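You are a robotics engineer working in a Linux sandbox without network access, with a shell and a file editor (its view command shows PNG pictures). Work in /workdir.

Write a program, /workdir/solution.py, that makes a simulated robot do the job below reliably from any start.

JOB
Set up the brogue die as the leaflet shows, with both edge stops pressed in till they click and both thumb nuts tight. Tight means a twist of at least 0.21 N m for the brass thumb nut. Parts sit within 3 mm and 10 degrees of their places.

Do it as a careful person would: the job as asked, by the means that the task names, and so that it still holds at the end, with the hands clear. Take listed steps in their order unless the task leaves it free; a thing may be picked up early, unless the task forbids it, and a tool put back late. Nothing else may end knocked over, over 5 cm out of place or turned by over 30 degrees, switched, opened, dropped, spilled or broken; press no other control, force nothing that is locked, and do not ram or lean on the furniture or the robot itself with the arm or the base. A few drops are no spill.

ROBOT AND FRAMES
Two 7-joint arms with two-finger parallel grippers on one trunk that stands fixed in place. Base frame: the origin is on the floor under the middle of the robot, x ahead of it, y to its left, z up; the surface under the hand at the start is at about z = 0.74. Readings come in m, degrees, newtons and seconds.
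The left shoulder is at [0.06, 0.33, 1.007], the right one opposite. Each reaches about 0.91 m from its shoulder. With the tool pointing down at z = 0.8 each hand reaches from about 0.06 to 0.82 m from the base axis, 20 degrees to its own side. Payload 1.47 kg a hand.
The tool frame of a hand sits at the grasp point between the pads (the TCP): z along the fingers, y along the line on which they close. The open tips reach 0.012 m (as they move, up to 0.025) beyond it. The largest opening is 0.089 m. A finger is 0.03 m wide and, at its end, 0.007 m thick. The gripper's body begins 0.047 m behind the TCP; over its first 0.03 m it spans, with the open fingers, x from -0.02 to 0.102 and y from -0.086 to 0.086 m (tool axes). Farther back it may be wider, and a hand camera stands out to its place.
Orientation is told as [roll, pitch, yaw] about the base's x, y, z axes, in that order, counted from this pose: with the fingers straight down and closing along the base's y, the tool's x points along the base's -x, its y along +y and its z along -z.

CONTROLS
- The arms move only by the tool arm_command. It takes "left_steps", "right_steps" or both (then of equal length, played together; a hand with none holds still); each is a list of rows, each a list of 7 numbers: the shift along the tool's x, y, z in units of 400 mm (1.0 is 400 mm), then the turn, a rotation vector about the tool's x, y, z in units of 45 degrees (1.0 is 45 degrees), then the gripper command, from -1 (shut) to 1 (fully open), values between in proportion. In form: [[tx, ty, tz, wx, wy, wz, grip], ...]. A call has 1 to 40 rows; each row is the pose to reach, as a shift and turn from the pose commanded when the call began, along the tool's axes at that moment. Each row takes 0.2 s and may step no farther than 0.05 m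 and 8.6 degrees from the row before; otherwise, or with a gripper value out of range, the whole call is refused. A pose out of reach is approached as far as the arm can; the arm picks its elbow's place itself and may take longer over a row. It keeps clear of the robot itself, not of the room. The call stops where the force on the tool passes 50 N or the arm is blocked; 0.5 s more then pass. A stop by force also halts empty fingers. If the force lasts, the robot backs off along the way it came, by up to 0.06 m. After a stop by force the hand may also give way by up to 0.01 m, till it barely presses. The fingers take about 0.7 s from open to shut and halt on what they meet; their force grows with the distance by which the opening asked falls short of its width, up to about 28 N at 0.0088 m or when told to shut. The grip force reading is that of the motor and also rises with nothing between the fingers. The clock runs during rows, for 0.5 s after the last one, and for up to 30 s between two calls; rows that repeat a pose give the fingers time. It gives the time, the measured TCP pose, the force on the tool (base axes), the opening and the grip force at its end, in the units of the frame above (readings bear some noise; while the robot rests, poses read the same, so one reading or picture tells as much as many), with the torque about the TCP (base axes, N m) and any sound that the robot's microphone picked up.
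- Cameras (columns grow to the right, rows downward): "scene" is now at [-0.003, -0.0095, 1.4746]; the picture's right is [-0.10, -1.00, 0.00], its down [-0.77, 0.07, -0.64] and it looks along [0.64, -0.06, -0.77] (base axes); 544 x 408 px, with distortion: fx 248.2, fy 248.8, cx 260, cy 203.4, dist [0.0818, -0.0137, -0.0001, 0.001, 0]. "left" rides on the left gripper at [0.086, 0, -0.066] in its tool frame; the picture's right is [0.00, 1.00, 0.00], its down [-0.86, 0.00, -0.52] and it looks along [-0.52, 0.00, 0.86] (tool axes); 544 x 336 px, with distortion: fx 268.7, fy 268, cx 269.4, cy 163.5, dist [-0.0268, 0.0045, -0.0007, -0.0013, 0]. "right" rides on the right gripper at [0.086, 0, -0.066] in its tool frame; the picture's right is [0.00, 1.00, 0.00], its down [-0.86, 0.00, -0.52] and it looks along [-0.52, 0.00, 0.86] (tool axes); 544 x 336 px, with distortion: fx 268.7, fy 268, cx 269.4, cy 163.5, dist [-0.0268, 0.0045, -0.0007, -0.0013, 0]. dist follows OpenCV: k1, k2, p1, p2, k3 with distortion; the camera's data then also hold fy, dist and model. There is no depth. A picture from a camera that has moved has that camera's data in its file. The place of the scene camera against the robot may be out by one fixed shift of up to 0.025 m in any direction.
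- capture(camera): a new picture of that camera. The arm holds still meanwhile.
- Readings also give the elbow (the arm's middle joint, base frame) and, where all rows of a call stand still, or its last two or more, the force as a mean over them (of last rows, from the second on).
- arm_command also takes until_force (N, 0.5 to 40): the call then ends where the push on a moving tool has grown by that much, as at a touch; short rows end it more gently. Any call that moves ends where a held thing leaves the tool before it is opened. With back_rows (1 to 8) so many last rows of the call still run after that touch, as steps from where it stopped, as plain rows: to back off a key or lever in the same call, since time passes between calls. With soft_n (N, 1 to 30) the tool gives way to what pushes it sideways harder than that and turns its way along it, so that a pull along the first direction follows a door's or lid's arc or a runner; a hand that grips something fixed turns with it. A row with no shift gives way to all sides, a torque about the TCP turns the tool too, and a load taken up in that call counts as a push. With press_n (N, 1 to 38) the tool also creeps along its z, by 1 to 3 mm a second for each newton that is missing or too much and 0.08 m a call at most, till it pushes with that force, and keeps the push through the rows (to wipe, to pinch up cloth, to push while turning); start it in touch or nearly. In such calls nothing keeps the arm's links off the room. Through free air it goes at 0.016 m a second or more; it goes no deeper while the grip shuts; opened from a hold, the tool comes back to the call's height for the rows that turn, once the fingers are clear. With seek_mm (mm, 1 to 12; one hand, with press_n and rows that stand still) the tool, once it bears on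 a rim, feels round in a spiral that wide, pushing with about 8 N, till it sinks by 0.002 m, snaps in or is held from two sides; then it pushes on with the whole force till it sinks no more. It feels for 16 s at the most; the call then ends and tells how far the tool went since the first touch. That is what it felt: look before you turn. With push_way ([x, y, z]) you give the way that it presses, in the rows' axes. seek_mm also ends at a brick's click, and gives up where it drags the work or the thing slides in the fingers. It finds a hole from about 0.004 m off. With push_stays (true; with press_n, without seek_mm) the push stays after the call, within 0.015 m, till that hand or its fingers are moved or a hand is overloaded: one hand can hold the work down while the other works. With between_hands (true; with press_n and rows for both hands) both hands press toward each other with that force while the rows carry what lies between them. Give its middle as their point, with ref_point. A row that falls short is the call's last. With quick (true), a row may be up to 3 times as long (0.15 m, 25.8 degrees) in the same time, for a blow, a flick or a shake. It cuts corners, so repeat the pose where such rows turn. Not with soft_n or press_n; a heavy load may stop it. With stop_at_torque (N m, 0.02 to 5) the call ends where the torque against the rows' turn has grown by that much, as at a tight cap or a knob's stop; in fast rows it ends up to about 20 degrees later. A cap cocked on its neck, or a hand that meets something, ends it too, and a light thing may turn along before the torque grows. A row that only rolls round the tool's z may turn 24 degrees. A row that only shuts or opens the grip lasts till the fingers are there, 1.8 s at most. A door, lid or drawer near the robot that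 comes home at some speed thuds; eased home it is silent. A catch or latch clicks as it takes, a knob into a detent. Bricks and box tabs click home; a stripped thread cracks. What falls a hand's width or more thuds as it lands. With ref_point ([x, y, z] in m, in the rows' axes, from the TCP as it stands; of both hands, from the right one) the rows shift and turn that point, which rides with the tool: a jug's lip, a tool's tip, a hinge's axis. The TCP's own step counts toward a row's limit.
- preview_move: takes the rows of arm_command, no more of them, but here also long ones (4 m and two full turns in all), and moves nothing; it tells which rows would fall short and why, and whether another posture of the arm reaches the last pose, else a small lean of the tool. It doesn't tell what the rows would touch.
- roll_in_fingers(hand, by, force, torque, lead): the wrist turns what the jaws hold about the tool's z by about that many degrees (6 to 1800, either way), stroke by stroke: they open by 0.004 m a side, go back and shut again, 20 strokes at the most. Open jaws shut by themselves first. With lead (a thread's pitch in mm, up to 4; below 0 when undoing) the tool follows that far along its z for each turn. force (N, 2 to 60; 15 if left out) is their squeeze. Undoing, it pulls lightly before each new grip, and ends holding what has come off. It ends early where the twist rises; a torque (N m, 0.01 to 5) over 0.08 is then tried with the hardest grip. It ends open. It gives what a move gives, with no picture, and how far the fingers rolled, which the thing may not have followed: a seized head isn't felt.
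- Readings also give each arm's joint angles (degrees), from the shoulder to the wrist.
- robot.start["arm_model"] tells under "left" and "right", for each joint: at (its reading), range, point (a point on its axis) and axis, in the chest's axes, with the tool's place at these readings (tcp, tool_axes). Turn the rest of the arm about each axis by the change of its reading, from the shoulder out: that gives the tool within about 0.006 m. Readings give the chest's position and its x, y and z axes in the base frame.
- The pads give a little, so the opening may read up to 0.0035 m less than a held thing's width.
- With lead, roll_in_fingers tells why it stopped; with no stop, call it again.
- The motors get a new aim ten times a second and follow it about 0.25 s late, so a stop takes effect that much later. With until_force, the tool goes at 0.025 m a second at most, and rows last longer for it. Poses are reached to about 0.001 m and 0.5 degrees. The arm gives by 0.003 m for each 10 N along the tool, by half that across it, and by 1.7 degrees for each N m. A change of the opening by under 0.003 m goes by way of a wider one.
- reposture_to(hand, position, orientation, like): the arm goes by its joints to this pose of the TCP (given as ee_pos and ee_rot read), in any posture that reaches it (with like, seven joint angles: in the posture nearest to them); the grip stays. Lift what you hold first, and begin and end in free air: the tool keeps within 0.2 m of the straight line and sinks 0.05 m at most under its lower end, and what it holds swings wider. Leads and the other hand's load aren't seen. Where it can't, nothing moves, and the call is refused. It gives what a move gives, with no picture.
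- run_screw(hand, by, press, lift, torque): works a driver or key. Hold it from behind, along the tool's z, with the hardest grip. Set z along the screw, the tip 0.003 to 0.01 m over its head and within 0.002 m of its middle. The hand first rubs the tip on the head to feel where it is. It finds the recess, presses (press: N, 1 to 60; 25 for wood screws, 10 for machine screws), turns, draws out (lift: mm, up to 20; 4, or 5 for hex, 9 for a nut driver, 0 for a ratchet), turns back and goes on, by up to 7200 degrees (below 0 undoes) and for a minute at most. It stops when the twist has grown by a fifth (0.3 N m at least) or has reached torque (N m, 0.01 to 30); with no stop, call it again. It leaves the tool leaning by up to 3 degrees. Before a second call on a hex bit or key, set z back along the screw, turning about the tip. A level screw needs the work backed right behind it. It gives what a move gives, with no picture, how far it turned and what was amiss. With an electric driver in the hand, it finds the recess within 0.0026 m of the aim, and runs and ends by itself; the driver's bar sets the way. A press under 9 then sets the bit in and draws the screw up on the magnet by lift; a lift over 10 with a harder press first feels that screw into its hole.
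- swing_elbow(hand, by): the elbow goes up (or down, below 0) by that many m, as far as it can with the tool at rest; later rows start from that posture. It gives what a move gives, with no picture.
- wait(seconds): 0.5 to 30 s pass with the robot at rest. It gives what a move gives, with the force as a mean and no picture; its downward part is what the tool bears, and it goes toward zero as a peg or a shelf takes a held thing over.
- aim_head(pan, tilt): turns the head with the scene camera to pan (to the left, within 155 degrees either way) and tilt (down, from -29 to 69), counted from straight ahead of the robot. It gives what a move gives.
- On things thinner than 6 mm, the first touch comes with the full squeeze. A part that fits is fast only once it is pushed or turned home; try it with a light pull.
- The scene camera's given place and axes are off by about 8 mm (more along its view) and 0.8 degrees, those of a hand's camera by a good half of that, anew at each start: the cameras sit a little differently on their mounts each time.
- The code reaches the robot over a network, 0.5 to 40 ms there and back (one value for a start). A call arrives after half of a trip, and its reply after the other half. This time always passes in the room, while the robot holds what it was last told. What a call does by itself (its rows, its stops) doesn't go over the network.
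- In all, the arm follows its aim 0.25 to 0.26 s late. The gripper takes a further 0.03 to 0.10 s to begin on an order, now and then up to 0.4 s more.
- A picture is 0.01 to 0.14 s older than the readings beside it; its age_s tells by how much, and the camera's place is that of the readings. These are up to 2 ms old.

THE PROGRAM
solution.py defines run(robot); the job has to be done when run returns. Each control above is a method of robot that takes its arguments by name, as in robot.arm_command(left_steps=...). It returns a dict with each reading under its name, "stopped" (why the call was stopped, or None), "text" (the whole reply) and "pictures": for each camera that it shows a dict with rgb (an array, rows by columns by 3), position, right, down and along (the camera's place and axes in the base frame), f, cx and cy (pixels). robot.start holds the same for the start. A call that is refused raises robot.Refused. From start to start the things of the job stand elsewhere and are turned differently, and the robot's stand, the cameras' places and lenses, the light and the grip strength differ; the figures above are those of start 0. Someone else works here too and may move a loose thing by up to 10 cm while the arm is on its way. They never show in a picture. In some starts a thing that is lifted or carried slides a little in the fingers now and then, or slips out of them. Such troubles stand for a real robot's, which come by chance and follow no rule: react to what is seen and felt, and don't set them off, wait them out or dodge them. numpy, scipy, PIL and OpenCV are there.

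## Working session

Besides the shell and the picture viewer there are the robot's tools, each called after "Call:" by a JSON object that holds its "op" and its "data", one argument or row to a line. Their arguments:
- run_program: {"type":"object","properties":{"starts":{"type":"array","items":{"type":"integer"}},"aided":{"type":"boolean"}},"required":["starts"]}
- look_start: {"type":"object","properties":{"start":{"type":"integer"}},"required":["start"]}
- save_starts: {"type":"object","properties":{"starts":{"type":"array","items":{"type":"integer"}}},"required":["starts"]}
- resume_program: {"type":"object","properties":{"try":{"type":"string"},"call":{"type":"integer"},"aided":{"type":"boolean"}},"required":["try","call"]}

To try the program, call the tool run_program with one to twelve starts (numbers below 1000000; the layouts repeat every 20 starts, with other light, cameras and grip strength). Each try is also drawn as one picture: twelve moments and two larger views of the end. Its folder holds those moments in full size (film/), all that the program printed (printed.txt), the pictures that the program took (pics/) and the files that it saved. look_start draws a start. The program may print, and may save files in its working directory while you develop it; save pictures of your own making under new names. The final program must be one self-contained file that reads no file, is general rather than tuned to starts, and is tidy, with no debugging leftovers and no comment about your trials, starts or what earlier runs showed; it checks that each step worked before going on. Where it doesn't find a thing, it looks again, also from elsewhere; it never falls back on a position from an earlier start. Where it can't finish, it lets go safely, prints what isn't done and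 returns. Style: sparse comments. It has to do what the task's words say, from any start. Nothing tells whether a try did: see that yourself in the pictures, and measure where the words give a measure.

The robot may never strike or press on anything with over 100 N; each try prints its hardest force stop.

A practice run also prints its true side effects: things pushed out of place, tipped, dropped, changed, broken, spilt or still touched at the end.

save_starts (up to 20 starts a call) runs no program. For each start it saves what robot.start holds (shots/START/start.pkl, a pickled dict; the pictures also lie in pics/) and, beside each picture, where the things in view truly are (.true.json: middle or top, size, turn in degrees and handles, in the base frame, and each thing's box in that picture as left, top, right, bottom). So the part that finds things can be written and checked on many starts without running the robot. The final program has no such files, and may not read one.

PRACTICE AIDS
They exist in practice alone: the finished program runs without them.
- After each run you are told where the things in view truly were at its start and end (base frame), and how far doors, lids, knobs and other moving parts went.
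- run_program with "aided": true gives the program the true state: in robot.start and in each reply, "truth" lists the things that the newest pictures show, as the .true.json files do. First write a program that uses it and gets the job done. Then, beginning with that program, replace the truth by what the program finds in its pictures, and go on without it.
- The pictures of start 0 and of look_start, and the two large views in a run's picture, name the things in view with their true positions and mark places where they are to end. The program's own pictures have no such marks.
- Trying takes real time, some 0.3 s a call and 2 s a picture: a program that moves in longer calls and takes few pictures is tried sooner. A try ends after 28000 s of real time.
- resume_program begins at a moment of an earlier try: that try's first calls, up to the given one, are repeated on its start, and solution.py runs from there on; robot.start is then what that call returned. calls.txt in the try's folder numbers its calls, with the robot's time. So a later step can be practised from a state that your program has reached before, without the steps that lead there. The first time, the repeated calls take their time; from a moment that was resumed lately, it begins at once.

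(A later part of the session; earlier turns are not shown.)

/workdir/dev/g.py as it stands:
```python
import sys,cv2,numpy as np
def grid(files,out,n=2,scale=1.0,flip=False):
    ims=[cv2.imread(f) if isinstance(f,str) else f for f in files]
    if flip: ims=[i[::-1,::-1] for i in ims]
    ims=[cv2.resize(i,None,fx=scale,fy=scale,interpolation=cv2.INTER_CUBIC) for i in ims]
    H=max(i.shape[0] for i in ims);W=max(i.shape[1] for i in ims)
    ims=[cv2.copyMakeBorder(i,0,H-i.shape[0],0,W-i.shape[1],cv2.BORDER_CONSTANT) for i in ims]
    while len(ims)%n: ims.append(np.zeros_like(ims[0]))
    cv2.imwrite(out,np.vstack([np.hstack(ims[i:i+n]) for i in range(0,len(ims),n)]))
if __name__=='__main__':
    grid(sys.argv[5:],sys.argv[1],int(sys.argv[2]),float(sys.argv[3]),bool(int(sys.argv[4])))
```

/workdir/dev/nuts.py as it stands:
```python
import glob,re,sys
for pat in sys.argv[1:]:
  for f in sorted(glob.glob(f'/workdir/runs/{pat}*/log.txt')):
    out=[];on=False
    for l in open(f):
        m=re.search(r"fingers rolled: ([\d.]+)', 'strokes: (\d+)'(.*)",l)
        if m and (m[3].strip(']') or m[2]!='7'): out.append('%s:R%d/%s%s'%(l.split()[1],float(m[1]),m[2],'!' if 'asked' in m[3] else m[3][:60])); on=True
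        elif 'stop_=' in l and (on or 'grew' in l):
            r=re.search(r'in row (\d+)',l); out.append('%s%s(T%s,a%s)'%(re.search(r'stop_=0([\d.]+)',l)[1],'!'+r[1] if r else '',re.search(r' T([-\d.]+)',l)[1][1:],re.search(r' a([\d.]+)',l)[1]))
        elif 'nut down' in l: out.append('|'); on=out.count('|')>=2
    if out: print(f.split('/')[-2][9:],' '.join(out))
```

```bash
cd /workdir/dev; python nuts.py 029; for f in ../runs/029*/log.txt; do grep -v "^    [0-9]\|pic " $f | grep -A3 "DOUBT" | cut -c1-150 | grep -v "^--" | sed "s|^|$(basename $(dirname $f) | cut -c10-)|"; done | grep -v "DOUBT" | cut -c1-120
```

```text
114 r:R179/4! .34(T.14,a0.2) .19!3(T.09,a15.0) | l:R204/4! .4!19(T0.02,a9.4) | .26(T.17,a0.8) .28!12(T.12,a12.2) |
115 r:R221/5! .30000000000000004!3(T0.09,a15.5) | l:R168/4! .38!39(T0.11,a1.0) | .34!4(T0.06,a15.2) |
116 r:R194/4! .39!23(T.11,a7.6) | l:R169/4! .27(T.21,a0.4) .08000000000000002!2(T.02,a15.4) | .46(T.24,a0.7) .05(T.03,a0.4) .23!20(T0.01,a8.1) |
117 r:R609/10] .39(T.18,a0.3) .11000000000000001(T.03,a0.3) .31!15(T.04,a10.1) | l:R194/4! .36!19(T0.04,a9.1) | .39!23(T.14,a7.5) |
114  # examine small[-13.0,-0.0,10.0 tilt0 dir0 s0.85 seated] small[11.4,22.3,24.5 tilt0 dir0 s0.17 loose] small[-89.6,-
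114  # sees small[-13.0,-0.0,10.0 tilt0 dir0 s0.85 seated] 0.58
114  # PART small[15.0,274.0,2.5 tilt0 dir0 s0.55 stored] (-13, 44)
114  # examine large[0.0,66.0,10.0 tilt0 dir0 s0.85 seated] large[15.0,186.0,2.5 tilt0 dir0 s0.00 stored]
114  # sees large[0.0,66.0,10.0 tilt0 dir0 s0.85 seated] 0.96
114  # PART diamond[-95.0,186.0,2.5 tilt0 dir0 s0.94 stored] (0, -88)
114  # examine diamond[0.0,88.0,10.0 tilt0 dir0 s0.56 seated] diamond[15.0,186.0,2.5 tilt0 dir0 s0.10 stored]
114  # sees diamond[0.0,88.0,10.0 tilt0 dir0 s0.56 seated] 0.40
114  # PART edge[45.0,-228.0,5.0 tilt0 dir0 s0.91 stored] (37, 66)
114  # examine edge[37.0,-66.0,15.0 tilt0 dir0 s1.16 seated] edge[54.0,-80.1,6.5 tilt90 dir141 s0.24 loose]
114  # press False 0.40047566496825837
114  # examine spring[-182.4,-257.9,-22.0 tilt0 dir0 s0.90 loose]
114  # examine spring[0.0,115.0,14.0 tilt0 dir0 s0.97 seated]
114  # sees spring[0.0,115.0,14.0 tilt0 dir0 s0.97 seated] 0.83
114  # examine stripper[-120.1,-0.3,-7.6 tilt0 dir88 s1.00 loose]
114  # examine stripper[-0.3,0.6,32.0 tilt0 dir-73 s1.00 loose]
114  # PART stripper[-0.3,0.6,32.0 tilt0 dir-73 s1.00 loose] (0, 0)
114  # plan seat right cost 13 h90 l10 -> h90 l10 [ 0.  0. 51.] open 70.0 48 True
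114  # examine thumb[-0.0,-115.0,51.0 tilt0 dir0 s1.04 seated]
114  # sees thumb[-0.0,-115.0,51.0 tilt0 dir0 s1.04 seated] 0.75
114  # examine thumb[4.0,-220.1,-14.0 tilt0 dir0 s0.98 loose]
115  # examine small[-13.0,-0.0,10.0 tilt0 dir0 s0.98 seated] small[-4.1,-87.3,9.5 tilt14 dir170 s0.26 loose] small[0.2,
115  # sees small[-13.0,-0.0,10.0 tilt0 dir0 s0.98 seated] 0.59
115  # PART small[15.0,274.0,2.5 tilt0 dir0 s0.60 stored] (-13, 44)
115  # examine large[0.0,-66.0,10.0 tilt0 dir0 s0.98 seated] large[-0.0,-22.0,10.0 tilt0 dir0 s0.00 seated] large[0.0,22
115  # sees large[0.0,-66.0,10.0 tilt0 dir0 s0.98 seated] 0.98
115  # PART large[-40.0,230.0,2.5 tilt0 dir0 s0.99 stored] (0, -22)
115  # examine diamond[-0.0,-88.0,10.0 tilt0 dir0 s0.63 seated]
115  # sees diamond[-0.0,-88.0,10.0 tilt0 dir0 s0.63 seated] 0.48
115  # PART diamond[-40.0,318.0,2.5 tilt0 dir0 s0.99 stored] (0, 88)
115  # examine edge[37.0,66.0,15.0 tilt0 dir0 s1.15 seated] edge[52.7,51.4,6.5 tilt90 dir136 s0.26 loose] edge[35.9,87.8
115  # press False 1.130072120425596
115  # PART edge[45.0,-292.0,5.0 tilt0 dir0 s0.89 stored] (37, -66)
115  # examine spring[0.0,-115.0,14.0 tilt0 dir0 s0.89 seated]
115  # sees spring[0.0,-115.0,14.0 tilt0 dir0 s0.89 seated] 0.74
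115  # examine spring[-133.6,-304.9,-8.0 tilt0 dir0 s0.97 loose]
115  # examine stripper[0.3,0.1,31.9 tilt0 dir111 s1.00 loose]
115  # PART stripper[0.3,0.1,31.9 tilt0 dir111 s1.00 loose] (0, 0)
115  # plan seat right cost 19 h90 l10 -> h90 l10 [ 0.  0. 51.] open 70.0 34 True
115  # examine thumb[-0.0,115.0,51.0 tilt0 dir0 s0.99 seated]
115  # sees thumb[-0.0,115.0,51.0 tilt0 dir0 s0.99 seated] 0.77
115  # nut down 0.75 up 0.43 True
116  # examine small[13.0,-44.0,10.0 tilt0 dir0 s0.84 seated] small[-13.0,0.0,10.0 tilt0 dir0 s0.57 seated] small[13.0,-
116  # sees small[13.0,-44.0,10.0 tilt0 dir0 s0.84 seated] 0.69
116  # PART small[-95.0,318.0,2.5 tilt0 dir0 s0.36 stored] (13, 0)
116  # examine large[0.0,-66.0,10.0 tilt0 dir0 s0.91 seated] large[0.0,-22.0,10.0 tilt0 dir0 s0.00 seated] large[-0.0,22
116  # sees large[0.0,-66.0,10.0 tilt0 dir0 s0.91 seated] 0.98
116  # PART large[-40.0,230.0,2.5 tilt0 dir0 s0.95 stored] (0, -22)
116  # examine diamond[0.0,-88.0,10.0 tilt0 dir0 s0.63 seated]
116  # sees diamond[0.0,-88.0,10.0 tilt0 dir0 s0.63 seated] 0.43
116  # PART diamond[-40.0,318.0,2.5 tilt0 dir0 s1.00 stored] (0, 88)
116  # examine edge[37.0,-66.0,15.0 tilt0 dir0 s1.15 seated] edge[54.2,-79.3,6.5 tilt90 dir142 s0.24 loose]
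116  # press False 0.6469907425517007
116  # examine spring[-196.9,-266.5,-25.5 tilt90 dir180 s0.98 loose]
116  # examine spring[-0.0,-115.0,14.0 tilt0 dir0 s0.96 seated]
116  # sees spring[-0.0,-115.0,14.0 tilt0 dir0 s0.96 seated] 0.83
116  # examine spring[90.6,-186.8,-8.0 tilt0 dir0 s0.98 loose]
116  # examine stripper[0.3,0.3,31.8 tilt0 dir-4 s1.00 loose]
116  # PART stripper[0.3,0.3,31.8 tilt0 dir-4 s1.00 loose] (0, 0)
116  # plan seat left cost 25 h-90 l30 -> h-90 l30 [ 0.  0. 51.] open 70.0 42 True
116  # examine thumb[-0.0,-115.0,51.0 tilt0 dir0 s0.87 seated]
116  # sees thumb[-0.0,-115.0,51.0 tilt0 dir0 s0.87 seated] 0.67
116  # examine thumb[104.8,-121.6,-14.0 tilt0 dir0 s0.85 loose]
117  # examine small[-13.0,-44.0,10.0 tilt0 dir0 s0.86 seated] small[1.5,79.7,4.2 tilt90 dir-87 s0.16 loose] small[-4.0,
117  # sees small[-13.0,-44.0,10.0 tilt0 dir0 s0.86 seated] 0.57
117  # PART small[15.0,230.0,2.5 tilt0 dir0 s0.82 stored] (-13, 0)
117  # examine large[-0.0,-66.0,10.0 tilt0 dir0 s0.90 seated] large[-0.0,-22.0,10.0 tilt0 dir0 s0.00 seated] large[0.0,2
117  # sees large[-0.0,-66.0,10.0 tilt0 dir0 s0.90 seated] 0.97
117  # PART large[-40.0,230.0,2.5 tilt0 dir0 s0.97 stored] (0, -22)
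117  # examine diamond[0.0,-88.0,10.0 tilt0 dir0 s0.61 seated]
117  # sees diamond[0.0,-88.0,10.0 tilt0 dir0 s0.61 seated] 0.47
117  # PART diamond[-40.0,318.0,2.5 tilt0 dir0 s0.96 stored] (0, 88)
117  # examine edge[37.0,66.0,15.0 tilt0 dir0 s1.16 seated] edge[33.1,44.8,6.5 tilt90 dir78 s0.24 loose] edge[53.5,82.1,
117  # press False 1.156255785485838
117  # PART edge[45.0,-292.0,5.0 tilt0 dir0 s0.82 stored] (37, -66)
117  # examine spring[0.0,-115.0,14.0 tilt0 dir0 s0.99 seated]
117  # sees spring[0.0,-115.0,14.0 tilt0 dir0 s0.99 seated] 0.84
117  # examine spring[117.1,-247.1,-8.0 tilt0 dir0 s0.99 loose]
117  # examine stripper[0.3,0.7,32.0 tilt0 dir37 s1.00 loose]
117  # PART stripper[0.3,0.7,32.0 tilt0 dir37 s1.00 loose] (0, 0)
117  # plan seat right cost 25 h90 l30 -> h90 l30 [ 0.  0. 51.] open 70.0 42 True
117  # examine thumb[-0.0,115.0,51.0 tilt0 dir0 s1.01 seated]
117  # sees thumb[-0.0,115.0,51.0 tilt0 dir0 s1.01 seated] 0.71
117  # nut down 0.68 up 0.44 True
```

```bash
cd /workdir/dev; python final.py; rm -rf src_v7; cp -r ../src src_v7; cp ../solution.py final_v7.py; grep -n "dbg\|trace\|keep(\|pickle\|open(" ../solution.py; df -h /workdir | tail -1
```

```text
unused arg crowding _
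1749 lines
/dev/vda        252G  3.2G   78G   4% /
```

Call:
{"op": "run_program", "data": {
  "starts": [120,121,122,123]
}}

```text
start 120: the program ran to its end; ended at 1522 s after 551 calls; force stops 0; side effects: none; picture: runs/030_start120/film.png
truly, at the start (base frame, m): large punch middle [0.54, 0.244, 0.778], turned -90.0 degrees; large punch middle [0.595, 0.2, 0.778], turned -90.0 degrees; large punch middle [0.65, 0.288, 0.778], turned -90.0 degrees; large punch middle [0.65, 0.156, 0.778], turned -90.0 degrees; small punch middle [0.54, 0.288, 0.778], turned -90.0 degrees; small punch middle [0.54, 0.2, 0.778], turned -90.0 degrees; small punch middle [0.595, 0.244, 0.778], turned -90.0 degrees; small punch middle [0.595, 0.156, 0.778], turned -90.0 degrees; small punch middle [0.65, 0.244, 0.778], turned -90.0 degrees; small punch middle [0.65, 0.2, 0.778], turned -90.0 degrees; diamond punch middle [0.54, 0.156, 0.778], turned -90.0 degrees; diamond punch middle [0.595, 0.288, 0.778], turned -90.0 degrees; blue stripper plate middle [0.515, -0.03, 0.768], turned -90.0 degrees; red rubber spring middle [0.482, -0.297, 0.768], turned 78.0 degrees; brass thumb nut middle [0.515, -0.194, 0.762], turned 61.0 degrees; yellow edge stop middle [0.68, -0.258, 0.781], turned -90.0 degrees
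truly, at the end (base frame, m): large punch middle [0.635, 0.036, 0.786], turned -90.0 degrees; large punch middle [0.635, -0.008, 0.786], turned -79.0 degrees; small punch middle [0.648, 0.014, 0.786], turned -136.0 degrees; small punch middle [0.622, 0.015, 0.786], turned -80.0 degrees; small punch middle [0.621, -0.03, 0.786], turned -130.0 degrees; diamond punch middle [0.636, 0.058, 0.786], turned -135.0 degrees; blue stripper plate middle [0.635, -0.03, 0.808], turned -90.0 degrees; brass thumb nut middle [0.635, 0.086, 0.82], turned 31.0 degrees; yellow edge stop middle [0.672, 0.036, 0.792], turned -90.0 degrees; brass thumb nut middle [0.634, -0.146, 0.82], turned -15.0 degrees; black heel top piece middle [0.508, -0.457, 0.759], turned 0.0 degrees; orange heel lift middle [0.503, -0.538, 0.758], turned 0.0 degrees; left-foot cork filler middle [0.614, -0.456, 0.757], turned 0.0 degrees; cream heel lift middle [0.583, -0.538, 0.758], turned 0.0 degrees; left-foot parts board middle [0.625, -0.556, 0.747], turned -90.0 degrees; red heel lift middle [0.668, -0.538, 0.758], turned 0.0 degrees
thumb nut: it slipped out of the fingers; looking again
The die is set up: punches in, edge stops clicked, plate on its springs, thumb nuts tight.

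start 121: the program ran to its end; ended at 1388 s after 510 calls; force stops 0; side effects: none; picture: runs/030_start121/film.png
truly, at the start (base frame, m): large punch middle [0.54, 0.244, 0.778], turned -90.0 degrees; large punch middle [0.595, 0.2, 0.778], turned -90.0 degrees; large punch middle [0.65, 0.288, 0.778], turned -90.0 degrees; large punch middle [0.65, 0.156, 0.778], turned -90.0 degrees; small punch middle [0.54, 0.288, 0.778], turned -90.0 degrees; small punch middle [0.54, 0.2, 0.778], turned -90.0 degrees; small punch middle [0.595, 0.244, 0.778], turned -90.0 degrees; small punch middle [0.595, 0.156, 0.778], turned -90.0 degrees; small punch middle [0.65, 0.244, 0.778], turned -90.0 degrees; small punch middle [0.65, 0.2, 0.778], turned -90.0 degrees; diamond punch middle [0.54, 0.156, 0.778], turned -90.0 degrees; diamond punch middle [0.595, 0.288, 0.778], turned -90.0 degrees; blue stripper plate middle [0.515, -0.03, 0.768], turned -90.0 degrees; red rubber spring middle [0.443, -0.161, 0.754], turned -163.0 degrees; red rubber spring middle [0.713, -0.368, 0.768], turned 124.0 degrees; brass thumb nut middle [0.555, -0.211, 0.762], turned 135.0 degrees
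truly, at the end (base frame, m): large punch middle [0.635, 0.036, 0.786], turned -91.0 degrees; large punch middle [0.635, -0.008, 0.786], turned -79.0 degrees; small punch middle [0.648, 0.014, 0.786], turned -133.0 degrees; small punch middle [0.622, 0.014, 0.786], turned -91.0 degrees; small punch middle [0.622, -0.03, 0.786], turned -130.0 degrees; diamond punch middle [0.634, 0.058, 0.786], turned -135.0 degrees; blue stripper plate middle [0.635, -0.03, 0.808], turned -90.0 degrees; brass thumb nut middle [0.635, 0.086, 0.82], turned 122.0 degrees; yellow edge stop middle [0.672, 0.036, 0.792], turned -90.0 degrees; brass thumb nut middle [0.634, -0.146, 0.82], turned -151.0 degrees; black heel top piece middle [0.508, -0.457, 0.759], turned 0.0 degrees; orange heel lift middle [0.503, -0.538, 0.758], turned 0.0 degrees; left-foot cork filler middle [0.614, -0.456, 0.757], turned 0.0 degrees; cream heel lift middle [0.583, -0.538, 0.758], turned 0.0 degrees; left-foot parts board middle [0.625, -0.556, 0.747], turned -90.0 degrees; red heel lift middle [0.668, -0.538, 0.758], turned 0.0 degrees
The die is set up: punches in, edge stops clicked, plate on its springs, thumb nuts tight.

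start 122: the program ran to its end; ended at 1376 s after 507 calls; force stops 0; side effects: none; picture: runs/030_start122/film.png
truly, at the start (base frame, m): large punch middle [0.54, 0.244, 0.778], turned -90.0 degrees; large punch middle [0.595, 0.2, 0.778], turned -90.0 degrees; large punch middle [0.65, 0.288, 0.778], turned -90.0 degrees; large punch middle [0.65, 0.156, 0.778], turned -90.0 degrees; small punch middle [0.54, 0.288, 0.778], turned -90.0 degrees; small punch middle [0.54, 0.2, 0.778], turned -90.0 degrees; small punch middle [0.595, 0.244, 0.778], turned -90.0 degrees; small punch middle [0.595, 0.156, 0.778], turned -90.0 degrees; small punch middle [0.65, 0.244, 0.778], turned -90.0 degrees; small punch middle [0.65, 0.2, 0.778], turned -90.0 degrees; diamond punch middle [0.54, 0.156, 0.778], turned -90.0 degrees; diamond punch middle [0.595, 0.288, 0.778], turned -90.0 degrees; blue stripper plate middle [0.515, -0.03, 0.768], turned -90.0 degrees; red rubber spring middle [0.722, 0.003, 0.768], turned -29.0 degrees; red rubber spring middle [0.473, -0.308, 0.768], turned 30.0 degrees; brass thumb nut middle [0.559, -0.375, 0.762], turned -126.0 degrees
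truly, at the end (base frame, m): large punch middle [0.635, 0.036, 0.786], turned -91.0 degrees; large punch middle [0.635, -0.008, 0.786], turned -79.0 degrees; small punch middle [0.648, 0.014, 0.786], turned -134.0 degrees; small punch middle [0.622, 0.014, 0.786], turned -89.0 degrees; small punch middle [0.622, -0.031, 0.786], turned -136.0 degrees; diamond punch middle [0.635, 0.058, 0.786], turned -135.0 degrees; blue stripper plate middle [0.635, -0.03, 0.808], turned -90.0 degrees; brass thumb nut middle [0.634, -0.146, 0.82], turned -146.0 degrees; yellow edge stop middle [0.672, 0.036, 0.792], turned -90.0 degrees; brass thumb nut middle [0.635, 0.086, 0.82], turned 0.0 degrees; black heel top piece middle [0.507, -0.457, 0.759], turned 0.0 degrees; orange heel lift middle [0.503, -0.538, 0.758], turned 0.0 degrees; left-foot cork filler middle [0.613, -0.457, 0.757], turned 0.0 degrees; cream heel lift middle [0.583, -0.538, 0.758], turned 0.0 degrees; left-foot parts board middle [0.625, -0.557, 0.747], turned -90.0 degrees; red heel lift middle [0.668, -0.538, 0.758], turned 0.0 degrees
thumb nut: it is no longer where it was; looking again
The die is set up: punches in, edge stops clicked, plate on its springs, thumb nuts tight.

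start 123: the program ran to its end; ended at 1363 s after 517 calls; force stops 0; side effects: none; picture: runs/030_start123/film.png
truly, at the start (base frame, m): large punch middle [0.59, 0.194, 0.778], turned -90.0 degrees; large punch middle [0.645, 0.15, 0.778], turned -90.0 degrees; large punch middle [0.7, 0.238, 0.778], turned -90.0 degrees; large punch middle [0.7, 0.106, 0.778], turned -90.0 degrees; small punch middle [0.59, 0.238, 0.778], turned -90.0 degrees; small punch middle [0.59, 0.15, 0.778], turned -90.0 degrees; small punch middle [0.645, 0.194, 0.778], turned -90.0 degrees; small punch middle [0.645, 0.106, 0.778], turned -90.0 degrees; small punch middle [0.7, 0.194, 0.778], turned -90.0 degrees; small punch middle [0.7, 0.15, 0.778], turned -90.0 degrees; diamond punch middle [0.59, 0.106, 0.778], turned -90.0 degrees; diamond punch middle [0.645, 0.238, 0.778], turned -90.0 degrees; blue stripper plate middle [0.565, -0.08, 0.768], turned -90.0 degrees; red rubber spring middle [0.527, -0.429, 0.768], turned 66.0 degrees; red rubber spring middle [0.813, -0.248, 0.768], turned 92.0 degrees; brass thumb nut middle [0.489, -0.225, 0.748], turned -103.0 degrees
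truly, at the end (base frame, m): large punch middle [0.685, -0.015, 0.786], turned -79.0 degrees; large punch middle [0.684, -0.058, 0.786], turned -78.0 degrees; small punch middle [0.697, -0.036, 0.786], turned -121.0 degrees; small punch middle [0.672, -0.036, 0.786], turned -90.0 degrees; small punch middle [0.672, -0.08, 0.786], turned -131.0 degrees; diamond punch middle [0.685, 0.007, 0.786], turned -135.0 degrees; blue stripper plate middle [0.685, -0.08, 0.808], turned -90.0 degrees; brass thumb nut middle [0.685, 0.036, 0.82], turned 172.0 degrees; yellow edge stop middle [0.722, -0.014, 0.792], turned -90.0 degrees; brass thumb nut middle [0.684, -0.196, 0.82], turned 115.0 degrees; black heel top piece middle [0.558, -0.507, 0.759], turned 0.0 degrees; orange heel lift middle [0.553, -0.588, 0.758], turned 0.0 degrees; left-foot cork filler middle [0.664, -0.506, 0.757], turned 0.0 degrees; cream heel lift middle [0.633, -0.588, 0.758], turned 0.0 degrees
diamond punch: it slipped out of the fingers; looking again
The die is set up: punches in, edge stops clicked, plate on its springs, thumb nuts tight.
```

View /workdir/runs/030_start123/film.png

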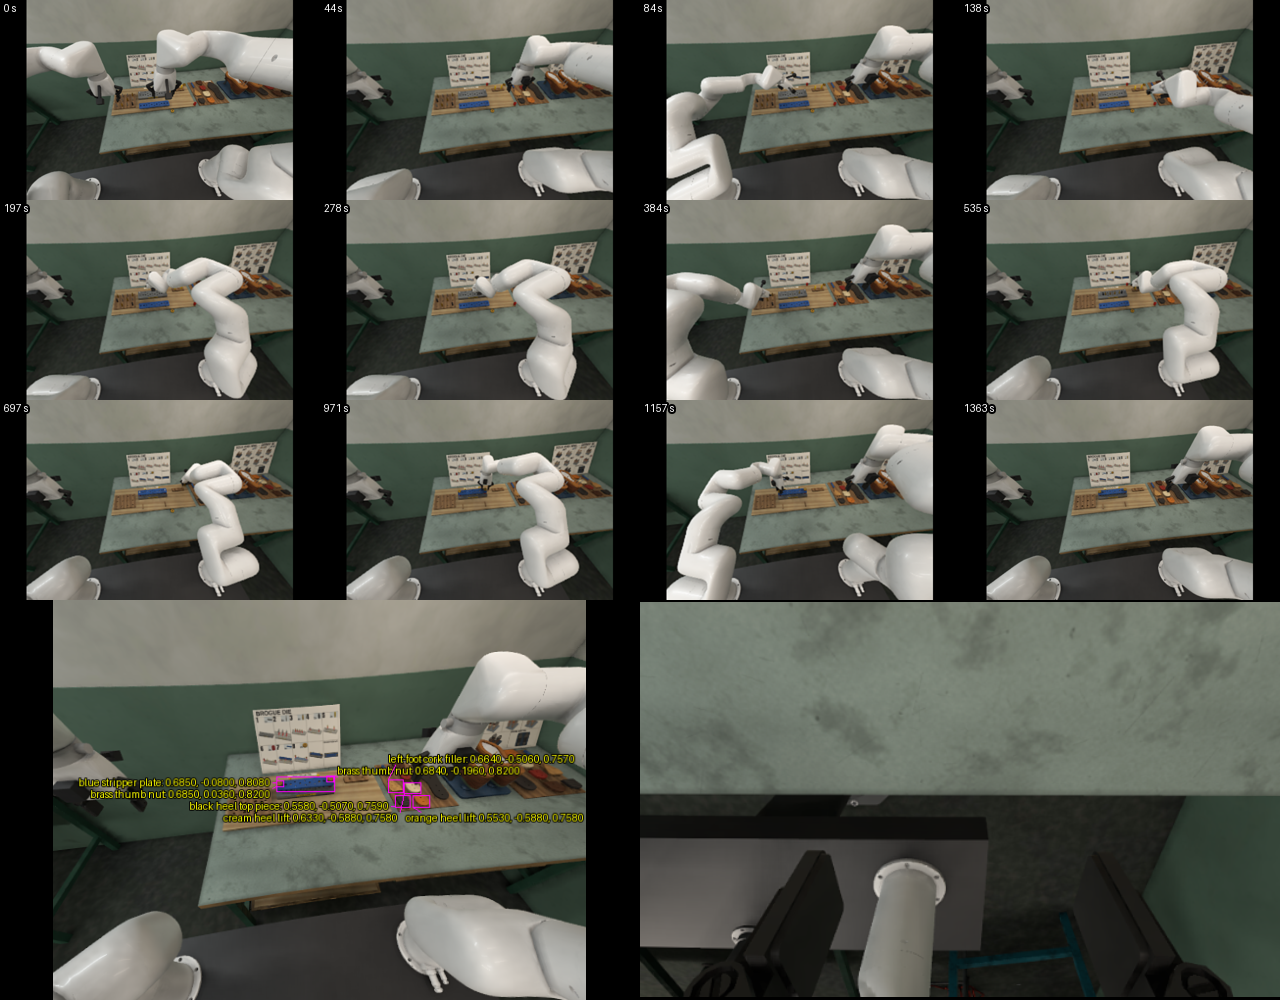

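```bash
cd /workdir/dev; cat > endv.py <<'E'
import cv2,glob,sys
from g import grid
ims=[]
for pre in sys.argv[1:]:
  for d in sorted(glob.glob(f'/workdir/runs/{pre}_*')):
    for side in ('left','right'):
        fs=sorted(glob.glob(f'{d}/pics/*_{side}.png'),key=lambda f:int(f.split('/')[-1].split('_')[0]))
        im=cv2.imread(fs[-1])
        im=cv2.rotate(im[:,:200],cv2.ROTATE_90_CLOCKWISE) if side=='left' else cv2.rotate(im[:,-200:],cv2.ROTATE_90_COUNTERCLOCKWISE)
        cv2.putText(im,d.split('start')[-1]+' '+side,(3,194),0,.5,(0,255,255)); ims.append(im)
grid(ims,'/workdir/dev/v.png',4)
E
python endv.py 030; ls ../runs/030_start123/film
```

```text
00_0s.png
01_44s.png
02_84s.png
03_138s.png
04_197s.png
05_278s.png
06_384s.png
07_535s.png
08_697s.png
09_971s.png
10_1157s.png
11_1363s.png
```

View /workdir/dev/v.png

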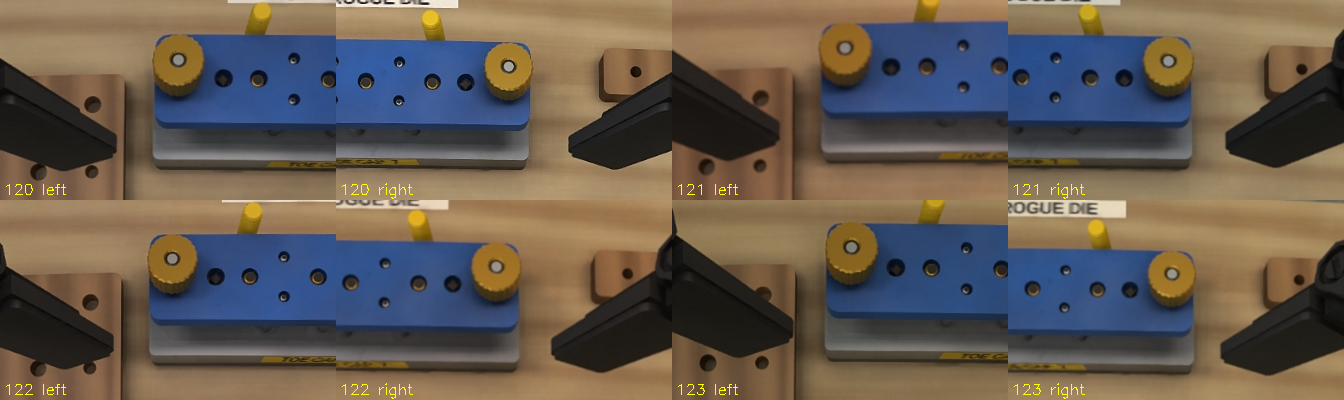

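Call:
{"op": "run_program", "data": {
  "starts": [124,125,126,127]
}}

```text
start 124: the program ran to its end; ended at 1291 s after 461 calls; force stops 0; side effects: none; picture: runs/031_start124/film.png
truly, at the start (base frame, m): large punch middle [0.59, 0.194, 0.778], turned -90.0 degrees; large punch middle [0.645, 0.15, 0.778], turned -90.0 degrees; large punch middle [0.7, 0.238, 0.778], turned -90.0 degrees; large punch middle [0.7, 0.106, 0.778], turned -90.0 degrees; small punch middle [0.59, 0.238, 0.778], turned -90.0 degrees; small punch middle [0.59, 0.15, 0.778], turned -90.0 degrees; small punch middle [0.645, 0.194, 0.778], turned -90.0 degrees; small punch middle [0.645, 0.106, 0.778], turned -90.0 degrees; small punch middle [0.7, 0.194, 0.778], turned -90.0 degrees; small punch middle [0.7, 0.15, 0.778], turned -90.0 degrees; diamond punch middle [0.59, 0.106, 0.778], turned -90.0 degrees; diamond punch middle [0.645, 0.238, 0.778], turned -90.0 degrees; blue stripper plate middle [0.565, -0.08, 0.768], turned -90.0 degrees; red rubber spring middle [0.576, -0.436, 0.768], turned 18.0 degrees; brass thumb nut middle [0.702, -0.464, 0.748], turned 51.0 degrees; yellow edge stop middle [0.73, -0.308, 0.781], turned -90.0 degrees
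truly, at the end (base frame, m): large punch middle [0.685, -0.015, 0.786], turned -78.0 degrees; large punch middle [0.685, -0.059, 0.786], turned -79.0 degrees; small punch middle [0.698, -0.037, 0.786], turned -126.0 degrees; small punch middle [0.672, -0.037, 0.786], turned -89.0 degrees; small punch middle [0.672, -0.08, 0.786], turned -135.0 degrees; diamond punch middle [0.685, 0.007, 0.786], turned -136.0 degrees; blue stripper plate middle [0.685, -0.081, 0.808], turned -90.0 degrees; brass thumb nut middle [0.685, -0.197, 0.82], turned 130.0 degrees; yellow edge stop middle [0.722, -0.015, 0.792], turned -90.0 degrees; brass thumb nut middle [0.686, 0.035, 0.82], turned -97.0 degrees; black heel top piece middle [0.557, -0.507, 0.759], turned 0.0 degrees; orange heel lift middle [0.553, -0.588, 0.758], turned 0.0 degrees; left-foot cork filler middle [0.663, -0.507, 0.757], turned 0.0 degrees; cream heel lift middle [0.633, -0.588, 0.758], turned 0.0 degrees
The die is set up: punches in, edge stops clicked, plate on its springs, thumb nuts tight.

start 125: the program ran to its end; ended at 1479 s after 535 calls; force stops 0; side effects: none; picture: runs/031_start125/film.png
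truly, at the start (base frame, m): large punch middle [0.54, 0.244, 0.778], turned -90.0 degrees; large punch middle [0.595, 0.2, 0.778], turned -90.0 degrees; large punch middle [0.65, 0.288, 0.778], turned -90.0 degrees; large punch middle [0.65, 0.156, 0.778], turned -90.0 degrees; small punch middle [0.54, 0.288, 0.778], turned -90.0 degrees; small punch middle [0.54, 0.2, 0.778], turned -90.0 degrees; small punch middle [0.595, 0.244, 0.778], turned -90.0 degrees; small punch middle [0.595, 0.156, 0.778], turned -90.0 degrees; small punch middle [0.65, 0.244, 0.778], turned -90.0 degrees; small punch middle [0.65, 0.2, 0.778], turned -90.0 degrees; diamond punch middle [0.54, 0.156, 0.778], turned -90.0 degrees; diamond punch middle [0.595, 0.288, 0.778], turned -90.0 degrees; blue stripper plate middle [0.515, -0.03, 0.768], turned -90.0 degrees; red rubber spring middle [0.713, -0.274, 0.768], turned 153.0 degrees; red rubber spring middle [0.496, -0.189, 0.768], turned -78.0 degrees; brass thumb nut middle [0.757, -0.151, 0.762], turned 91.0 degrees
truly, at the end (base frame, m): large punch middle [0.634, 0.036, 0.786], turned -90.0 degrees; large punch middle [0.634, -0.008, 0.786], turned -80.0 degrees; small punch middle [0.647, 0.014, 0.786], turned -135.0 degrees; small punch middle [0.622, 0.014, 0.786], turned -89.0 degrees; small punch middle [0.621, -0.03, 0.786], turned -136.0 degrees; diamond punch middle [0.635, 0.058, 0.786], turned -135.0 degrees; blue stripper plate middle [0.634, -0.03, 0.808], turned -90.0 degrees; brass thumb nut middle [0.634, -0.146, 0.82], turned 77.0 degrees; yellow edge stop middle [0.672, 0.036, 0.792], turned -90.0 degrees; brass thumb nut middle [0.635, 0.086, 0.82], turned -49.0 degrees; black heel top piece middle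 [0.507, -0.457, 0.759], turned 0.0 degrees; orange heel lift middle [0.503, -0.538, 0.758], turned 0.0 degrees; left-foot cork filler middle [0.613, -0.457, 0.757], turned 0.0 degrees; cream heel lift middle [0.583, -0.538, 0.758], turned 0.0 degrees; left-foot parts board middle [0.625, -0.557, 0.747], turned -90.0 degrees; red heel lift middle [0.668, -0.538, 0.758], turned 0.0 degrees
diamond punch: it slipped out of the fingers; looking again
The die is set up: punches in, edge stops clicked, plate on its springs, thumb nuts tight.

start 126: the program ran to its end; ended at 1522 s after 583 calls; force stops 0; side effects: none; picture: runs/031_start126/film.png
truly, at the start (base frame, m): large punch middle [0.59, 0.244, 0.778], turned -90.0 degrees; large punch middle [0.645, 0.2, 0.778], turned -90.0 degrees; large punch middle [0.7, 0.288, 0.778], turned -90.0 degrees; large punch middle [0.7, 0.156, 0.778], turned -90.0 degrees; small punch middle [0.59, 0.288, 0.778], turned -90.0 degrees; small punch middle [0.59, 0.2, 0.778], turned -90.0 degrees; small punch middle [0.645, 0.244, 0.778], turned -90.0 degrees; small punch middle [0.645, 0.156, 0.778], turned -90.0 degrees; small punch middle [0.7, 0.244, 0.778], turned -90.0 degrees; small punch middle [0.7, 0.2, 0.778], turned -90.0 degrees; diamond punch middle [0.59, 0.156, 0.778], turned -90.0 degrees; diamond punch middle [0.645, 0.288, 0.778], turned -90.0 degrees; blue stripper plate middle [0.565, -0.03, 0.768], turned -90.0 degrees; red rubber spring middle [0.491, -0.116, 0.754], turned 43.0 degrees; red rubber spring middle [0.494, -0.363, 0.754], turned 140.0 degrees; brass thumb nut middle [0.771, -0.237, 0.762], turned -2.0 degrees
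truly, at the end (base frame, m): large punch middle [0.685, 0.037, 0.786], turned -91.0 degrees; large punch middle [0.685, -0.008, 0.786], turned -79.0 degrees; small punch middle [0.698, 0.014, 0.786], turned -90.0 degrees; small punch middle [0.672, 0.015, 0.786], turned -92.0 degrees; small punch middle [0.672, -0.03, 0.786], turned -79.0 degrees; diamond punch middle [0.685, 0.059, 0.786], turned -135.0 degrees; blue stripper plate middle [0.685, -0.029, 0.808], turned -90.0 degrees; brass thumb nut middle [0.685, 0.086, 0.82], turned 2.0 degrees; yellow edge stop middle [0.722, 0.036, 0.792], turned -90.0 degrees; brass thumb nut middle [0.684, -0.146, 0.82], turned 173.0 degrees; black heel top piece middle [0.558, -0.457, 0.759], turned 0.0 degrees; orange heel lift middle [0.553, -0.538, 0.758], turned 0.0 degrees; left-foot cork filler middle [0.664, -0.456, 0.757], turned 0.0 degrees; cream heel lift middle [0.633, -0.538, 0.758], turned 0.0 degrees; left-foot parts board middle [0.675, -0.556, 0.747], turned -90.0 degrees
large punch: it slipped out of the fingers; looking again
large punch: it slipped out of the fingers; looking again
The die is set up: punches in, edge stops clicked, plate on its springs, thumb nuts tight.

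start 127: the program ran to its end; ended at 1515 s after 586 calls; force stops 0; side effects: none; picture: runs/031_start127/film.png
truly, at the start (base frame, m): large punch middle [0.54, 0.244, 0.778], turned -90.0 degrees; large punch middle [0.595, 0.2, 0.778], turned -90.0 degrees; large punch middle [0.65, 0.288, 0.778], turned -90.0 degrees; large punch middle [0.65, 0.156, 0.778], turned -90.0 degrees; small punch middle [0.54, 0.288, 0.778], turned -90.0 degrees; small punch middle [0.54, 0.2, 0.778], turned -90.0 degrees; small punch middle [0.595, 0.244, 0.778], turned -90.0 degrees; small punch middle [0.595, 0.156, 0.778], turned -90.0 degrees; small punch middle [0.65, 0.244, 0.778], turned -90.0 degrees; small punch middle [0.65, 0.2, 0.778], turned -90.0 degrees; diamond punch middle [0.54, 0.156, 0.778], turned -90.0 degrees; diamond punch middle [0.595, 0.288, 0.778], turned -90.0 degrees; blue stripper plate middle [0.515, -0.03, 0.768], turned -90.0 degrees; red rubber spring middle [0.735, -0.3, 0.768], turned 123.0 degrees; red rubber spring middle [0.756, -0.168, 0.768], turned 64.0 degrees; brass thumb nut middle [0.738, -0.008, 0.762], turned 130.0 degrees
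truly, at the end (base frame, m): large punch middle [0.635, 0.036, 0.786], turned -89.0 degrees; large punch middle [0.634, -0.008, 0.786], turned -79.0 degrees; small punch middle [0.648, 0.014, 0.786], turned -102.0 degrees; small punch middle [0.622, 0.014, 0.786], turned -86.0 degrees; small punch middle [0.621, -0.03, 0.786], turned -80.0 degrees; diamond punch middle [0.635, 0.058, 0.786], turned -135.0 degrees; blue stripper plate middle [0.634, -0.03, 0.808], turned -90.0 degrees; brass thumb nut middle [0.635, 0.086, 0.82], turned 138.0 degrees; yellow edge stop middle [0.672, 0.036, 0.792], turned -91.0 degrees; brass thumb nut middle [0.634, -0.146, 0.82], turned 97.0 degrees; black heel top piece middle [0.508, -0.457, 0.759], turned 0.0 degrees; orange heel lift middle [0.503, -0.538, 0.758], turned 0.0 degrees; left-foot cork filler middle [0.614, -0.456, 0.757], turned 0.0 degrees; cream heel lift middle [0.583, -0.538, 0.758], turned 0.0 degrees; left-foot parts board middle [0.625, -0.556, 0.747], turned -90.0 degrees; red heel lift middle [0.668, -0.538, 0.758], turned 0.0 degrees
small punch: it slipped out of the fingers; looking again
The die is set up: punches in, edge stops clicked, plate on its springs, thumb nuts tight.
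```

Call:
{"op": "run_program", "data": {
  "starts": [128,129,130,131]
}}

```text
start 128: the program ran to its end; ended at 1425 s after 508 calls; force stops 0; side effects: none; picture: runs/032_start128/film.png
truly, at the start (base frame, m): large punch middle [0.59, 0.194, 0.778], turned -90.0 degrees; large punch middle [0.645, 0.15, 0.778], turned -90.0 degrees; large punch middle [0.7, 0.238, 0.778], turned -90.0 degrees; large punch middle [0.7, 0.106, 0.778], turned -90.0 degrees; small punch middle [0.59, 0.238, 0.778], turned -90.0 degrees; small punch middle [0.59, 0.15, 0.778], turned -90.0 degrees; small punch middle [0.645, 0.194, 0.778], turned -90.0 degrees; small punch middle [0.645, 0.106, 0.778], turned -90.0 degrees; small punch middle [0.7, 0.194, 0.778], turned -90.0 degrees; small punch middle [0.7, 0.15, 0.778], turned -90.0 degrees; diamond punch middle [0.59, 0.106, 0.778], turned -90.0 degrees; diamond punch middle [0.645, 0.238, 0.778], turned -90.0 degrees; blue stripper plate middle [0.565, -0.08, 0.768], turned -90.0 degrees; red rubber spring middle [0.764, -0.079, 0.768], turned -113.0 degrees; red rubber spring middle [0.608, -0.265, 0.768], turned 94.0 degrees; brass thumb nut middle [0.526, -0.311, 0.762], turned 41.0 degrees
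truly, at the end (base frame, m): large punch middle [0.685, -0.014, 0.786], turned -80.0 degrees; large punch middle [0.685, -0.058, 0.786], turned -79.0 degrees; small punch middle [0.697, -0.08, 0.786], turned -135.0 degrees; small punch middle [0.698, -0.036, 0.786], turned -125.0 degrees; small punch middle [0.672, -0.036, 0.786], turned -82.0 degrees; small punch middle [0.671, -0.079, 0.786], turned -134.0 degrees; diamond punch middle [0.685, 0.009, 0.786], turned -135.0 degrees; blue stripper plate middle [0.685, -0.079, 0.808], turned -91.0 degrees; brass thumb nut middle [0.685, 0.036, 0.82], turned 119.0 degrees; yellow edge stop middle [0.722, -0.014, 0.792], turned -90.0 degrees; brass thumb nut middle [0.684, -0.196, 0.82], turned 61.0 degrees; black heel top piece middle [0.558, -0.507, 0.759], turned 0.0 degrees; orange heel lift middle [0.553, -0.588, 0.758], turned 0.0 degrees; left-foot cork filler middle [0.664, -0.506, 0.757], turned 0.0 degrees; cream heel lift middle [0.633, -0.588, 0.758], turned 0.0 degrees
The die is set up: punches in, edge stops clicked, plate on its springs, thumb nuts tight.

start 129: the program ran to its end; ended at 1394 s after 512 calls; force stops 0; side effects: none; picture: runs/032_start129/film.png
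truly, at the start (base frame, m): large punch middle [0.54, 0.294, 0.778], turned -90.0 degrees; large punch middle [0.595, 0.25, 0.778], turned -90.0 degrees; large punch middle [0.65, 0.338, 0.778], turned -90.0 degrees; large punch middle [0.65, 0.206, 0.778], turned -90.0 degrees; small punch middle [0.54, 0.338, 0.778], turned -90.0 degrees; small punch middle [0.54, 0.25, 0.778], turned -90.0 degrees; small punch middle [0.595, 0.294, 0.778], turned -90.0 degrees; small punch middle [0.595, 0.206, 0.778], turned -90.0 degrees; small punch middle [0.65, 0.294, 0.778], turned -90.0 degrees; small punch middle [0.65, 0.25, 0.778], turned -90.0 degrees; diamond punch middle [0.54, 0.206, 0.778], turned -90.0 degrees; diamond punch middle [0.595, 0.338, 0.778], turned -90.0 degrees; blue stripper plate middle [0.515, 0.02, 0.768], turned -90.0 degrees; red rubber spring middle [0.786, -0.307, 0.751], turned 93.0 degrees; red rubber spring middle [0.706, -0.335, 0.768], turned 68.0 degrees; brass thumb nut middle [0.448, 0.04, 0.748], turned 57.0 degrees
truly, at the end (base frame, m): large punch middle [0.635, 0.086, 0.786], turned -90.0 degrees; large punch middle [0.635, 0.042, 0.786], turned -79.0 degrees; small punch middle [0.648, 0.063, 0.786], turned -125.0 degrees; small punch middle [0.622, 0.064, 0.786], turned -90.0 degrees; small punch middle [0.622, 0.02, 0.786], turned -79.0 degrees; diamond punch middle [0.635, 0.108, 0.786], turned -135.0 degrees; blue stripper plate middle [0.634, 0.02, 0.808], turned -90.0 degrees; brass thumb nut middle [0.635, 0.136, 0.82], turned -169.0 degrees; yellow edge stop middle [0.672, 0.086, 0.792], turned -105.0 degrees; brass thumb nut middle [0.635, -0.096, 0.82], turned 118.0 degrees; black heel top piece middle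 [0.508, -0.407, 0.759], turned 0.0 degrees; orange heel lift middle [0.503, -0.488, 0.758], turned 0.0 degrees; cream heel lift middle [0.583, -0.488, 0.758], turned 0.0 degrees; left-foot cork filler middle [0.614, -0.406, 0.757], turned 0.0 degrees; left-foot parts board middle [0.625, -0.506, 0.747], turned -90.0 degrees; red heel lift middle [0.668, -0.488, 0.758], turned 0.0 degrees
The die is set up: punches in, edge stops clicked, plate on its springs, thumb nuts tight.

start 130: the program ran to its end; ended at 1579 s after 579 calls; force stops 0; side effects: none; picture: runs/032_start130/film.png
truly, at the start (base frame, m): large punch middle [0.54, 0.244, 0.778], turned -90.0 degrees; large punch middle [0.595, 0.2, 0.778], turned -90.0 degrees; large punch middle [0.65, 0.288, 0.778], turned -90.0 degrees; large punch middle [0.65, 0.156, 0.778], turned -90.0 degrees; small punch middle [0.54, 0.288, 0.778], turned -90.0 degrees; small punch middle [0.54, 0.2, 0.778], turned -90.0 degrees; small punch middle [0.595, 0.244, 0.778], turned -90.0 degrees; small punch middle [0.595, 0.156, 0.778], turned -90.0 degrees; small punch middle [0.65, 0.244, 0.778], turned -90.0 degrees; small punch middle [0.65, 0.2, 0.778], turned -90.0 degrees; diamond punch middle [0.54, 0.156, 0.778], turned -90.0 degrees; diamond punch middle [0.595, 0.288, 0.778], turned -90.0 degrees; blue stripper plate middle [0.515, -0.03, 0.768], turned -90.0 degrees; red rubber spring middle [0.439, -0.023, 0.75], turned -91.0 degrees; red rubber spring middle [0.797, -0.267, 0.75], turned -85.0 degrees; brass thumb nut middle [0.522, -0.205, 0.762], turned 69.0 degrees
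truly, at the end (base frame, m): large punch middle [0.635, 0.036, 0.786], turned -90.0 degrees; large punch middle [0.635, -0.009, 0.786], turned -80.0 degrees; small punch middle [0.648, 0.014, 0.786], turned -123.0 degrees; small punch middle [0.622, 0.014, 0.786], turned -92.0 degrees; small punch middle [0.622, -0.03, 0.786], turned -133.0 degrees; diamond punch middle [0.635, 0.058, 0.786], turned -137.0 degrees; blue stripper plate middle [0.634, -0.03, 0.808], turned -90.0 degrees; brass thumb nut middle [0.634, -0.146, 0.82], turned -30.0 degrees; yellow edge stop middle [0.672, 0.035, 0.792], turned -90.0 degrees; brass thumb nut middle [0.635, 0.086, 0.82], turned -149.0 degrees; black heel top piece middle [0.508, -0.457, 0.759], turned 0.0 degrees; orange heel lift middle [0.503, -0.538, 0.758], turned 0.0 degrees; left-foot cork filler middle [0.614, -0.456, 0.757], turned 0.0 degrees; cream heel lift middle [0.583, -0.538, 0.758], turned 0.0 degrees; left-foot parts board middle [0.625, -0.556, 0.747], turned -90.0 degrees; red heel lift middle [0.668, -0.538, 0.758], turned 0.0 degrees
The die is set up: punches in, edge stops clicked, plate on its springs, thumb nuts tight.

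start 131: the program ran to its end; ended at 1488 s after 536 calls; force stops 0; side effects: none; picture: runs/032_start131/film.png
truly, at the start (base frame, m): large punch middle [0.54, 0.244, 0.778], turned -90.0 degrees; large punch middle [0.595, 0.2, 0.778], turned -90.0 degrees; large punch middle [0.65, 0.288, 0.778], turned -90.0 degrees; large punch middle [0.65, 0.156, 0.778], turned -90.0 degrees; small punch middle [0.54, 0.288, 0.778], turned -90.0 degrees; small punch middle [0.54, 0.2, 0.778], turned -90.0 degrees; small punch middle [0.595, 0.244, 0.778], turned -90.0 degrees; small punch middle [0.595, 0.156, 0.778], turned -90.0 degrees; small punch middle [0.65, 0.244, 0.778], turned -90.0 degrees; small punch middle [0.65, 0.2, 0.778], turned -90.0 degrees; diamond punch middle [0.54, 0.156, 0.778], turned -90.0 degrees; diamond punch middle [0.595, 0.288, 0.778], turned -90.0 degrees; blue stripper plate middle [0.515, -0.03, 0.768], turned -90.0 degrees; red rubber spring middle [0.447, -0.285, 0.754], turned 101.0 degrees; red rubber spring middle [0.745, -0.331, 0.768], turned -126.0 degrees; brass thumb nut middle [0.747, -0.272, 0.762], turned 4.0 degrees
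truly, at the end (base frame, m): large punch middle [0.635, 0.036, 0.786], turned -90.0 degrees; large punch middle [0.635, -0.008, 0.786], turned -80.0 degrees; small punch middle [0.647, 0.014, 0.786], turned -135.0 degrees; small punch middle [0.622, 0.014, 0.786], turned -89.0 degrees; small punch middle [0.621, -0.03, 0.786], turned -131.0 degrees; diamond punch middle [0.635, 0.058, 0.786], turned -135.0 degrees; blue stripper plate middle [0.634, -0.03, 0.808], turned -90.0 degrees; brass thumb nut middle [0.635, 0.086, 0.82], turned 8.0 degrees; yellow edge stop middle [0.672, 0.036, 0.792], turned -91.0 degrees; brass thumb nut middle [0.633, -0.146, 0.82], turned -43.0 degrees; black heel top piece middle [0.507, -0.457, 0.759], turned 0.0 degrees; orange heel lift middle [0.503, -0.538, 0.758], turned 0.0 degrees; left-foot cork filler middle [0.613, -0.457, 0.757], turned 0.0 degrees; cream heel lift middle [0.583, -0.538, 0.758], turned 0.0 degrees; left-foot parts board middle [0.625, -0.557, 0.747], turned -90.0 degrees; red heel lift middle [0.668, -0.538, 0.758], turned 0.0 degrees
The die is set up: punches in, edge stops clicked, plate on its springs, thumb nuts tight.
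```

```bash
cd /workdir/dev; python endv.py 031 032
```

```text
(no output)
```

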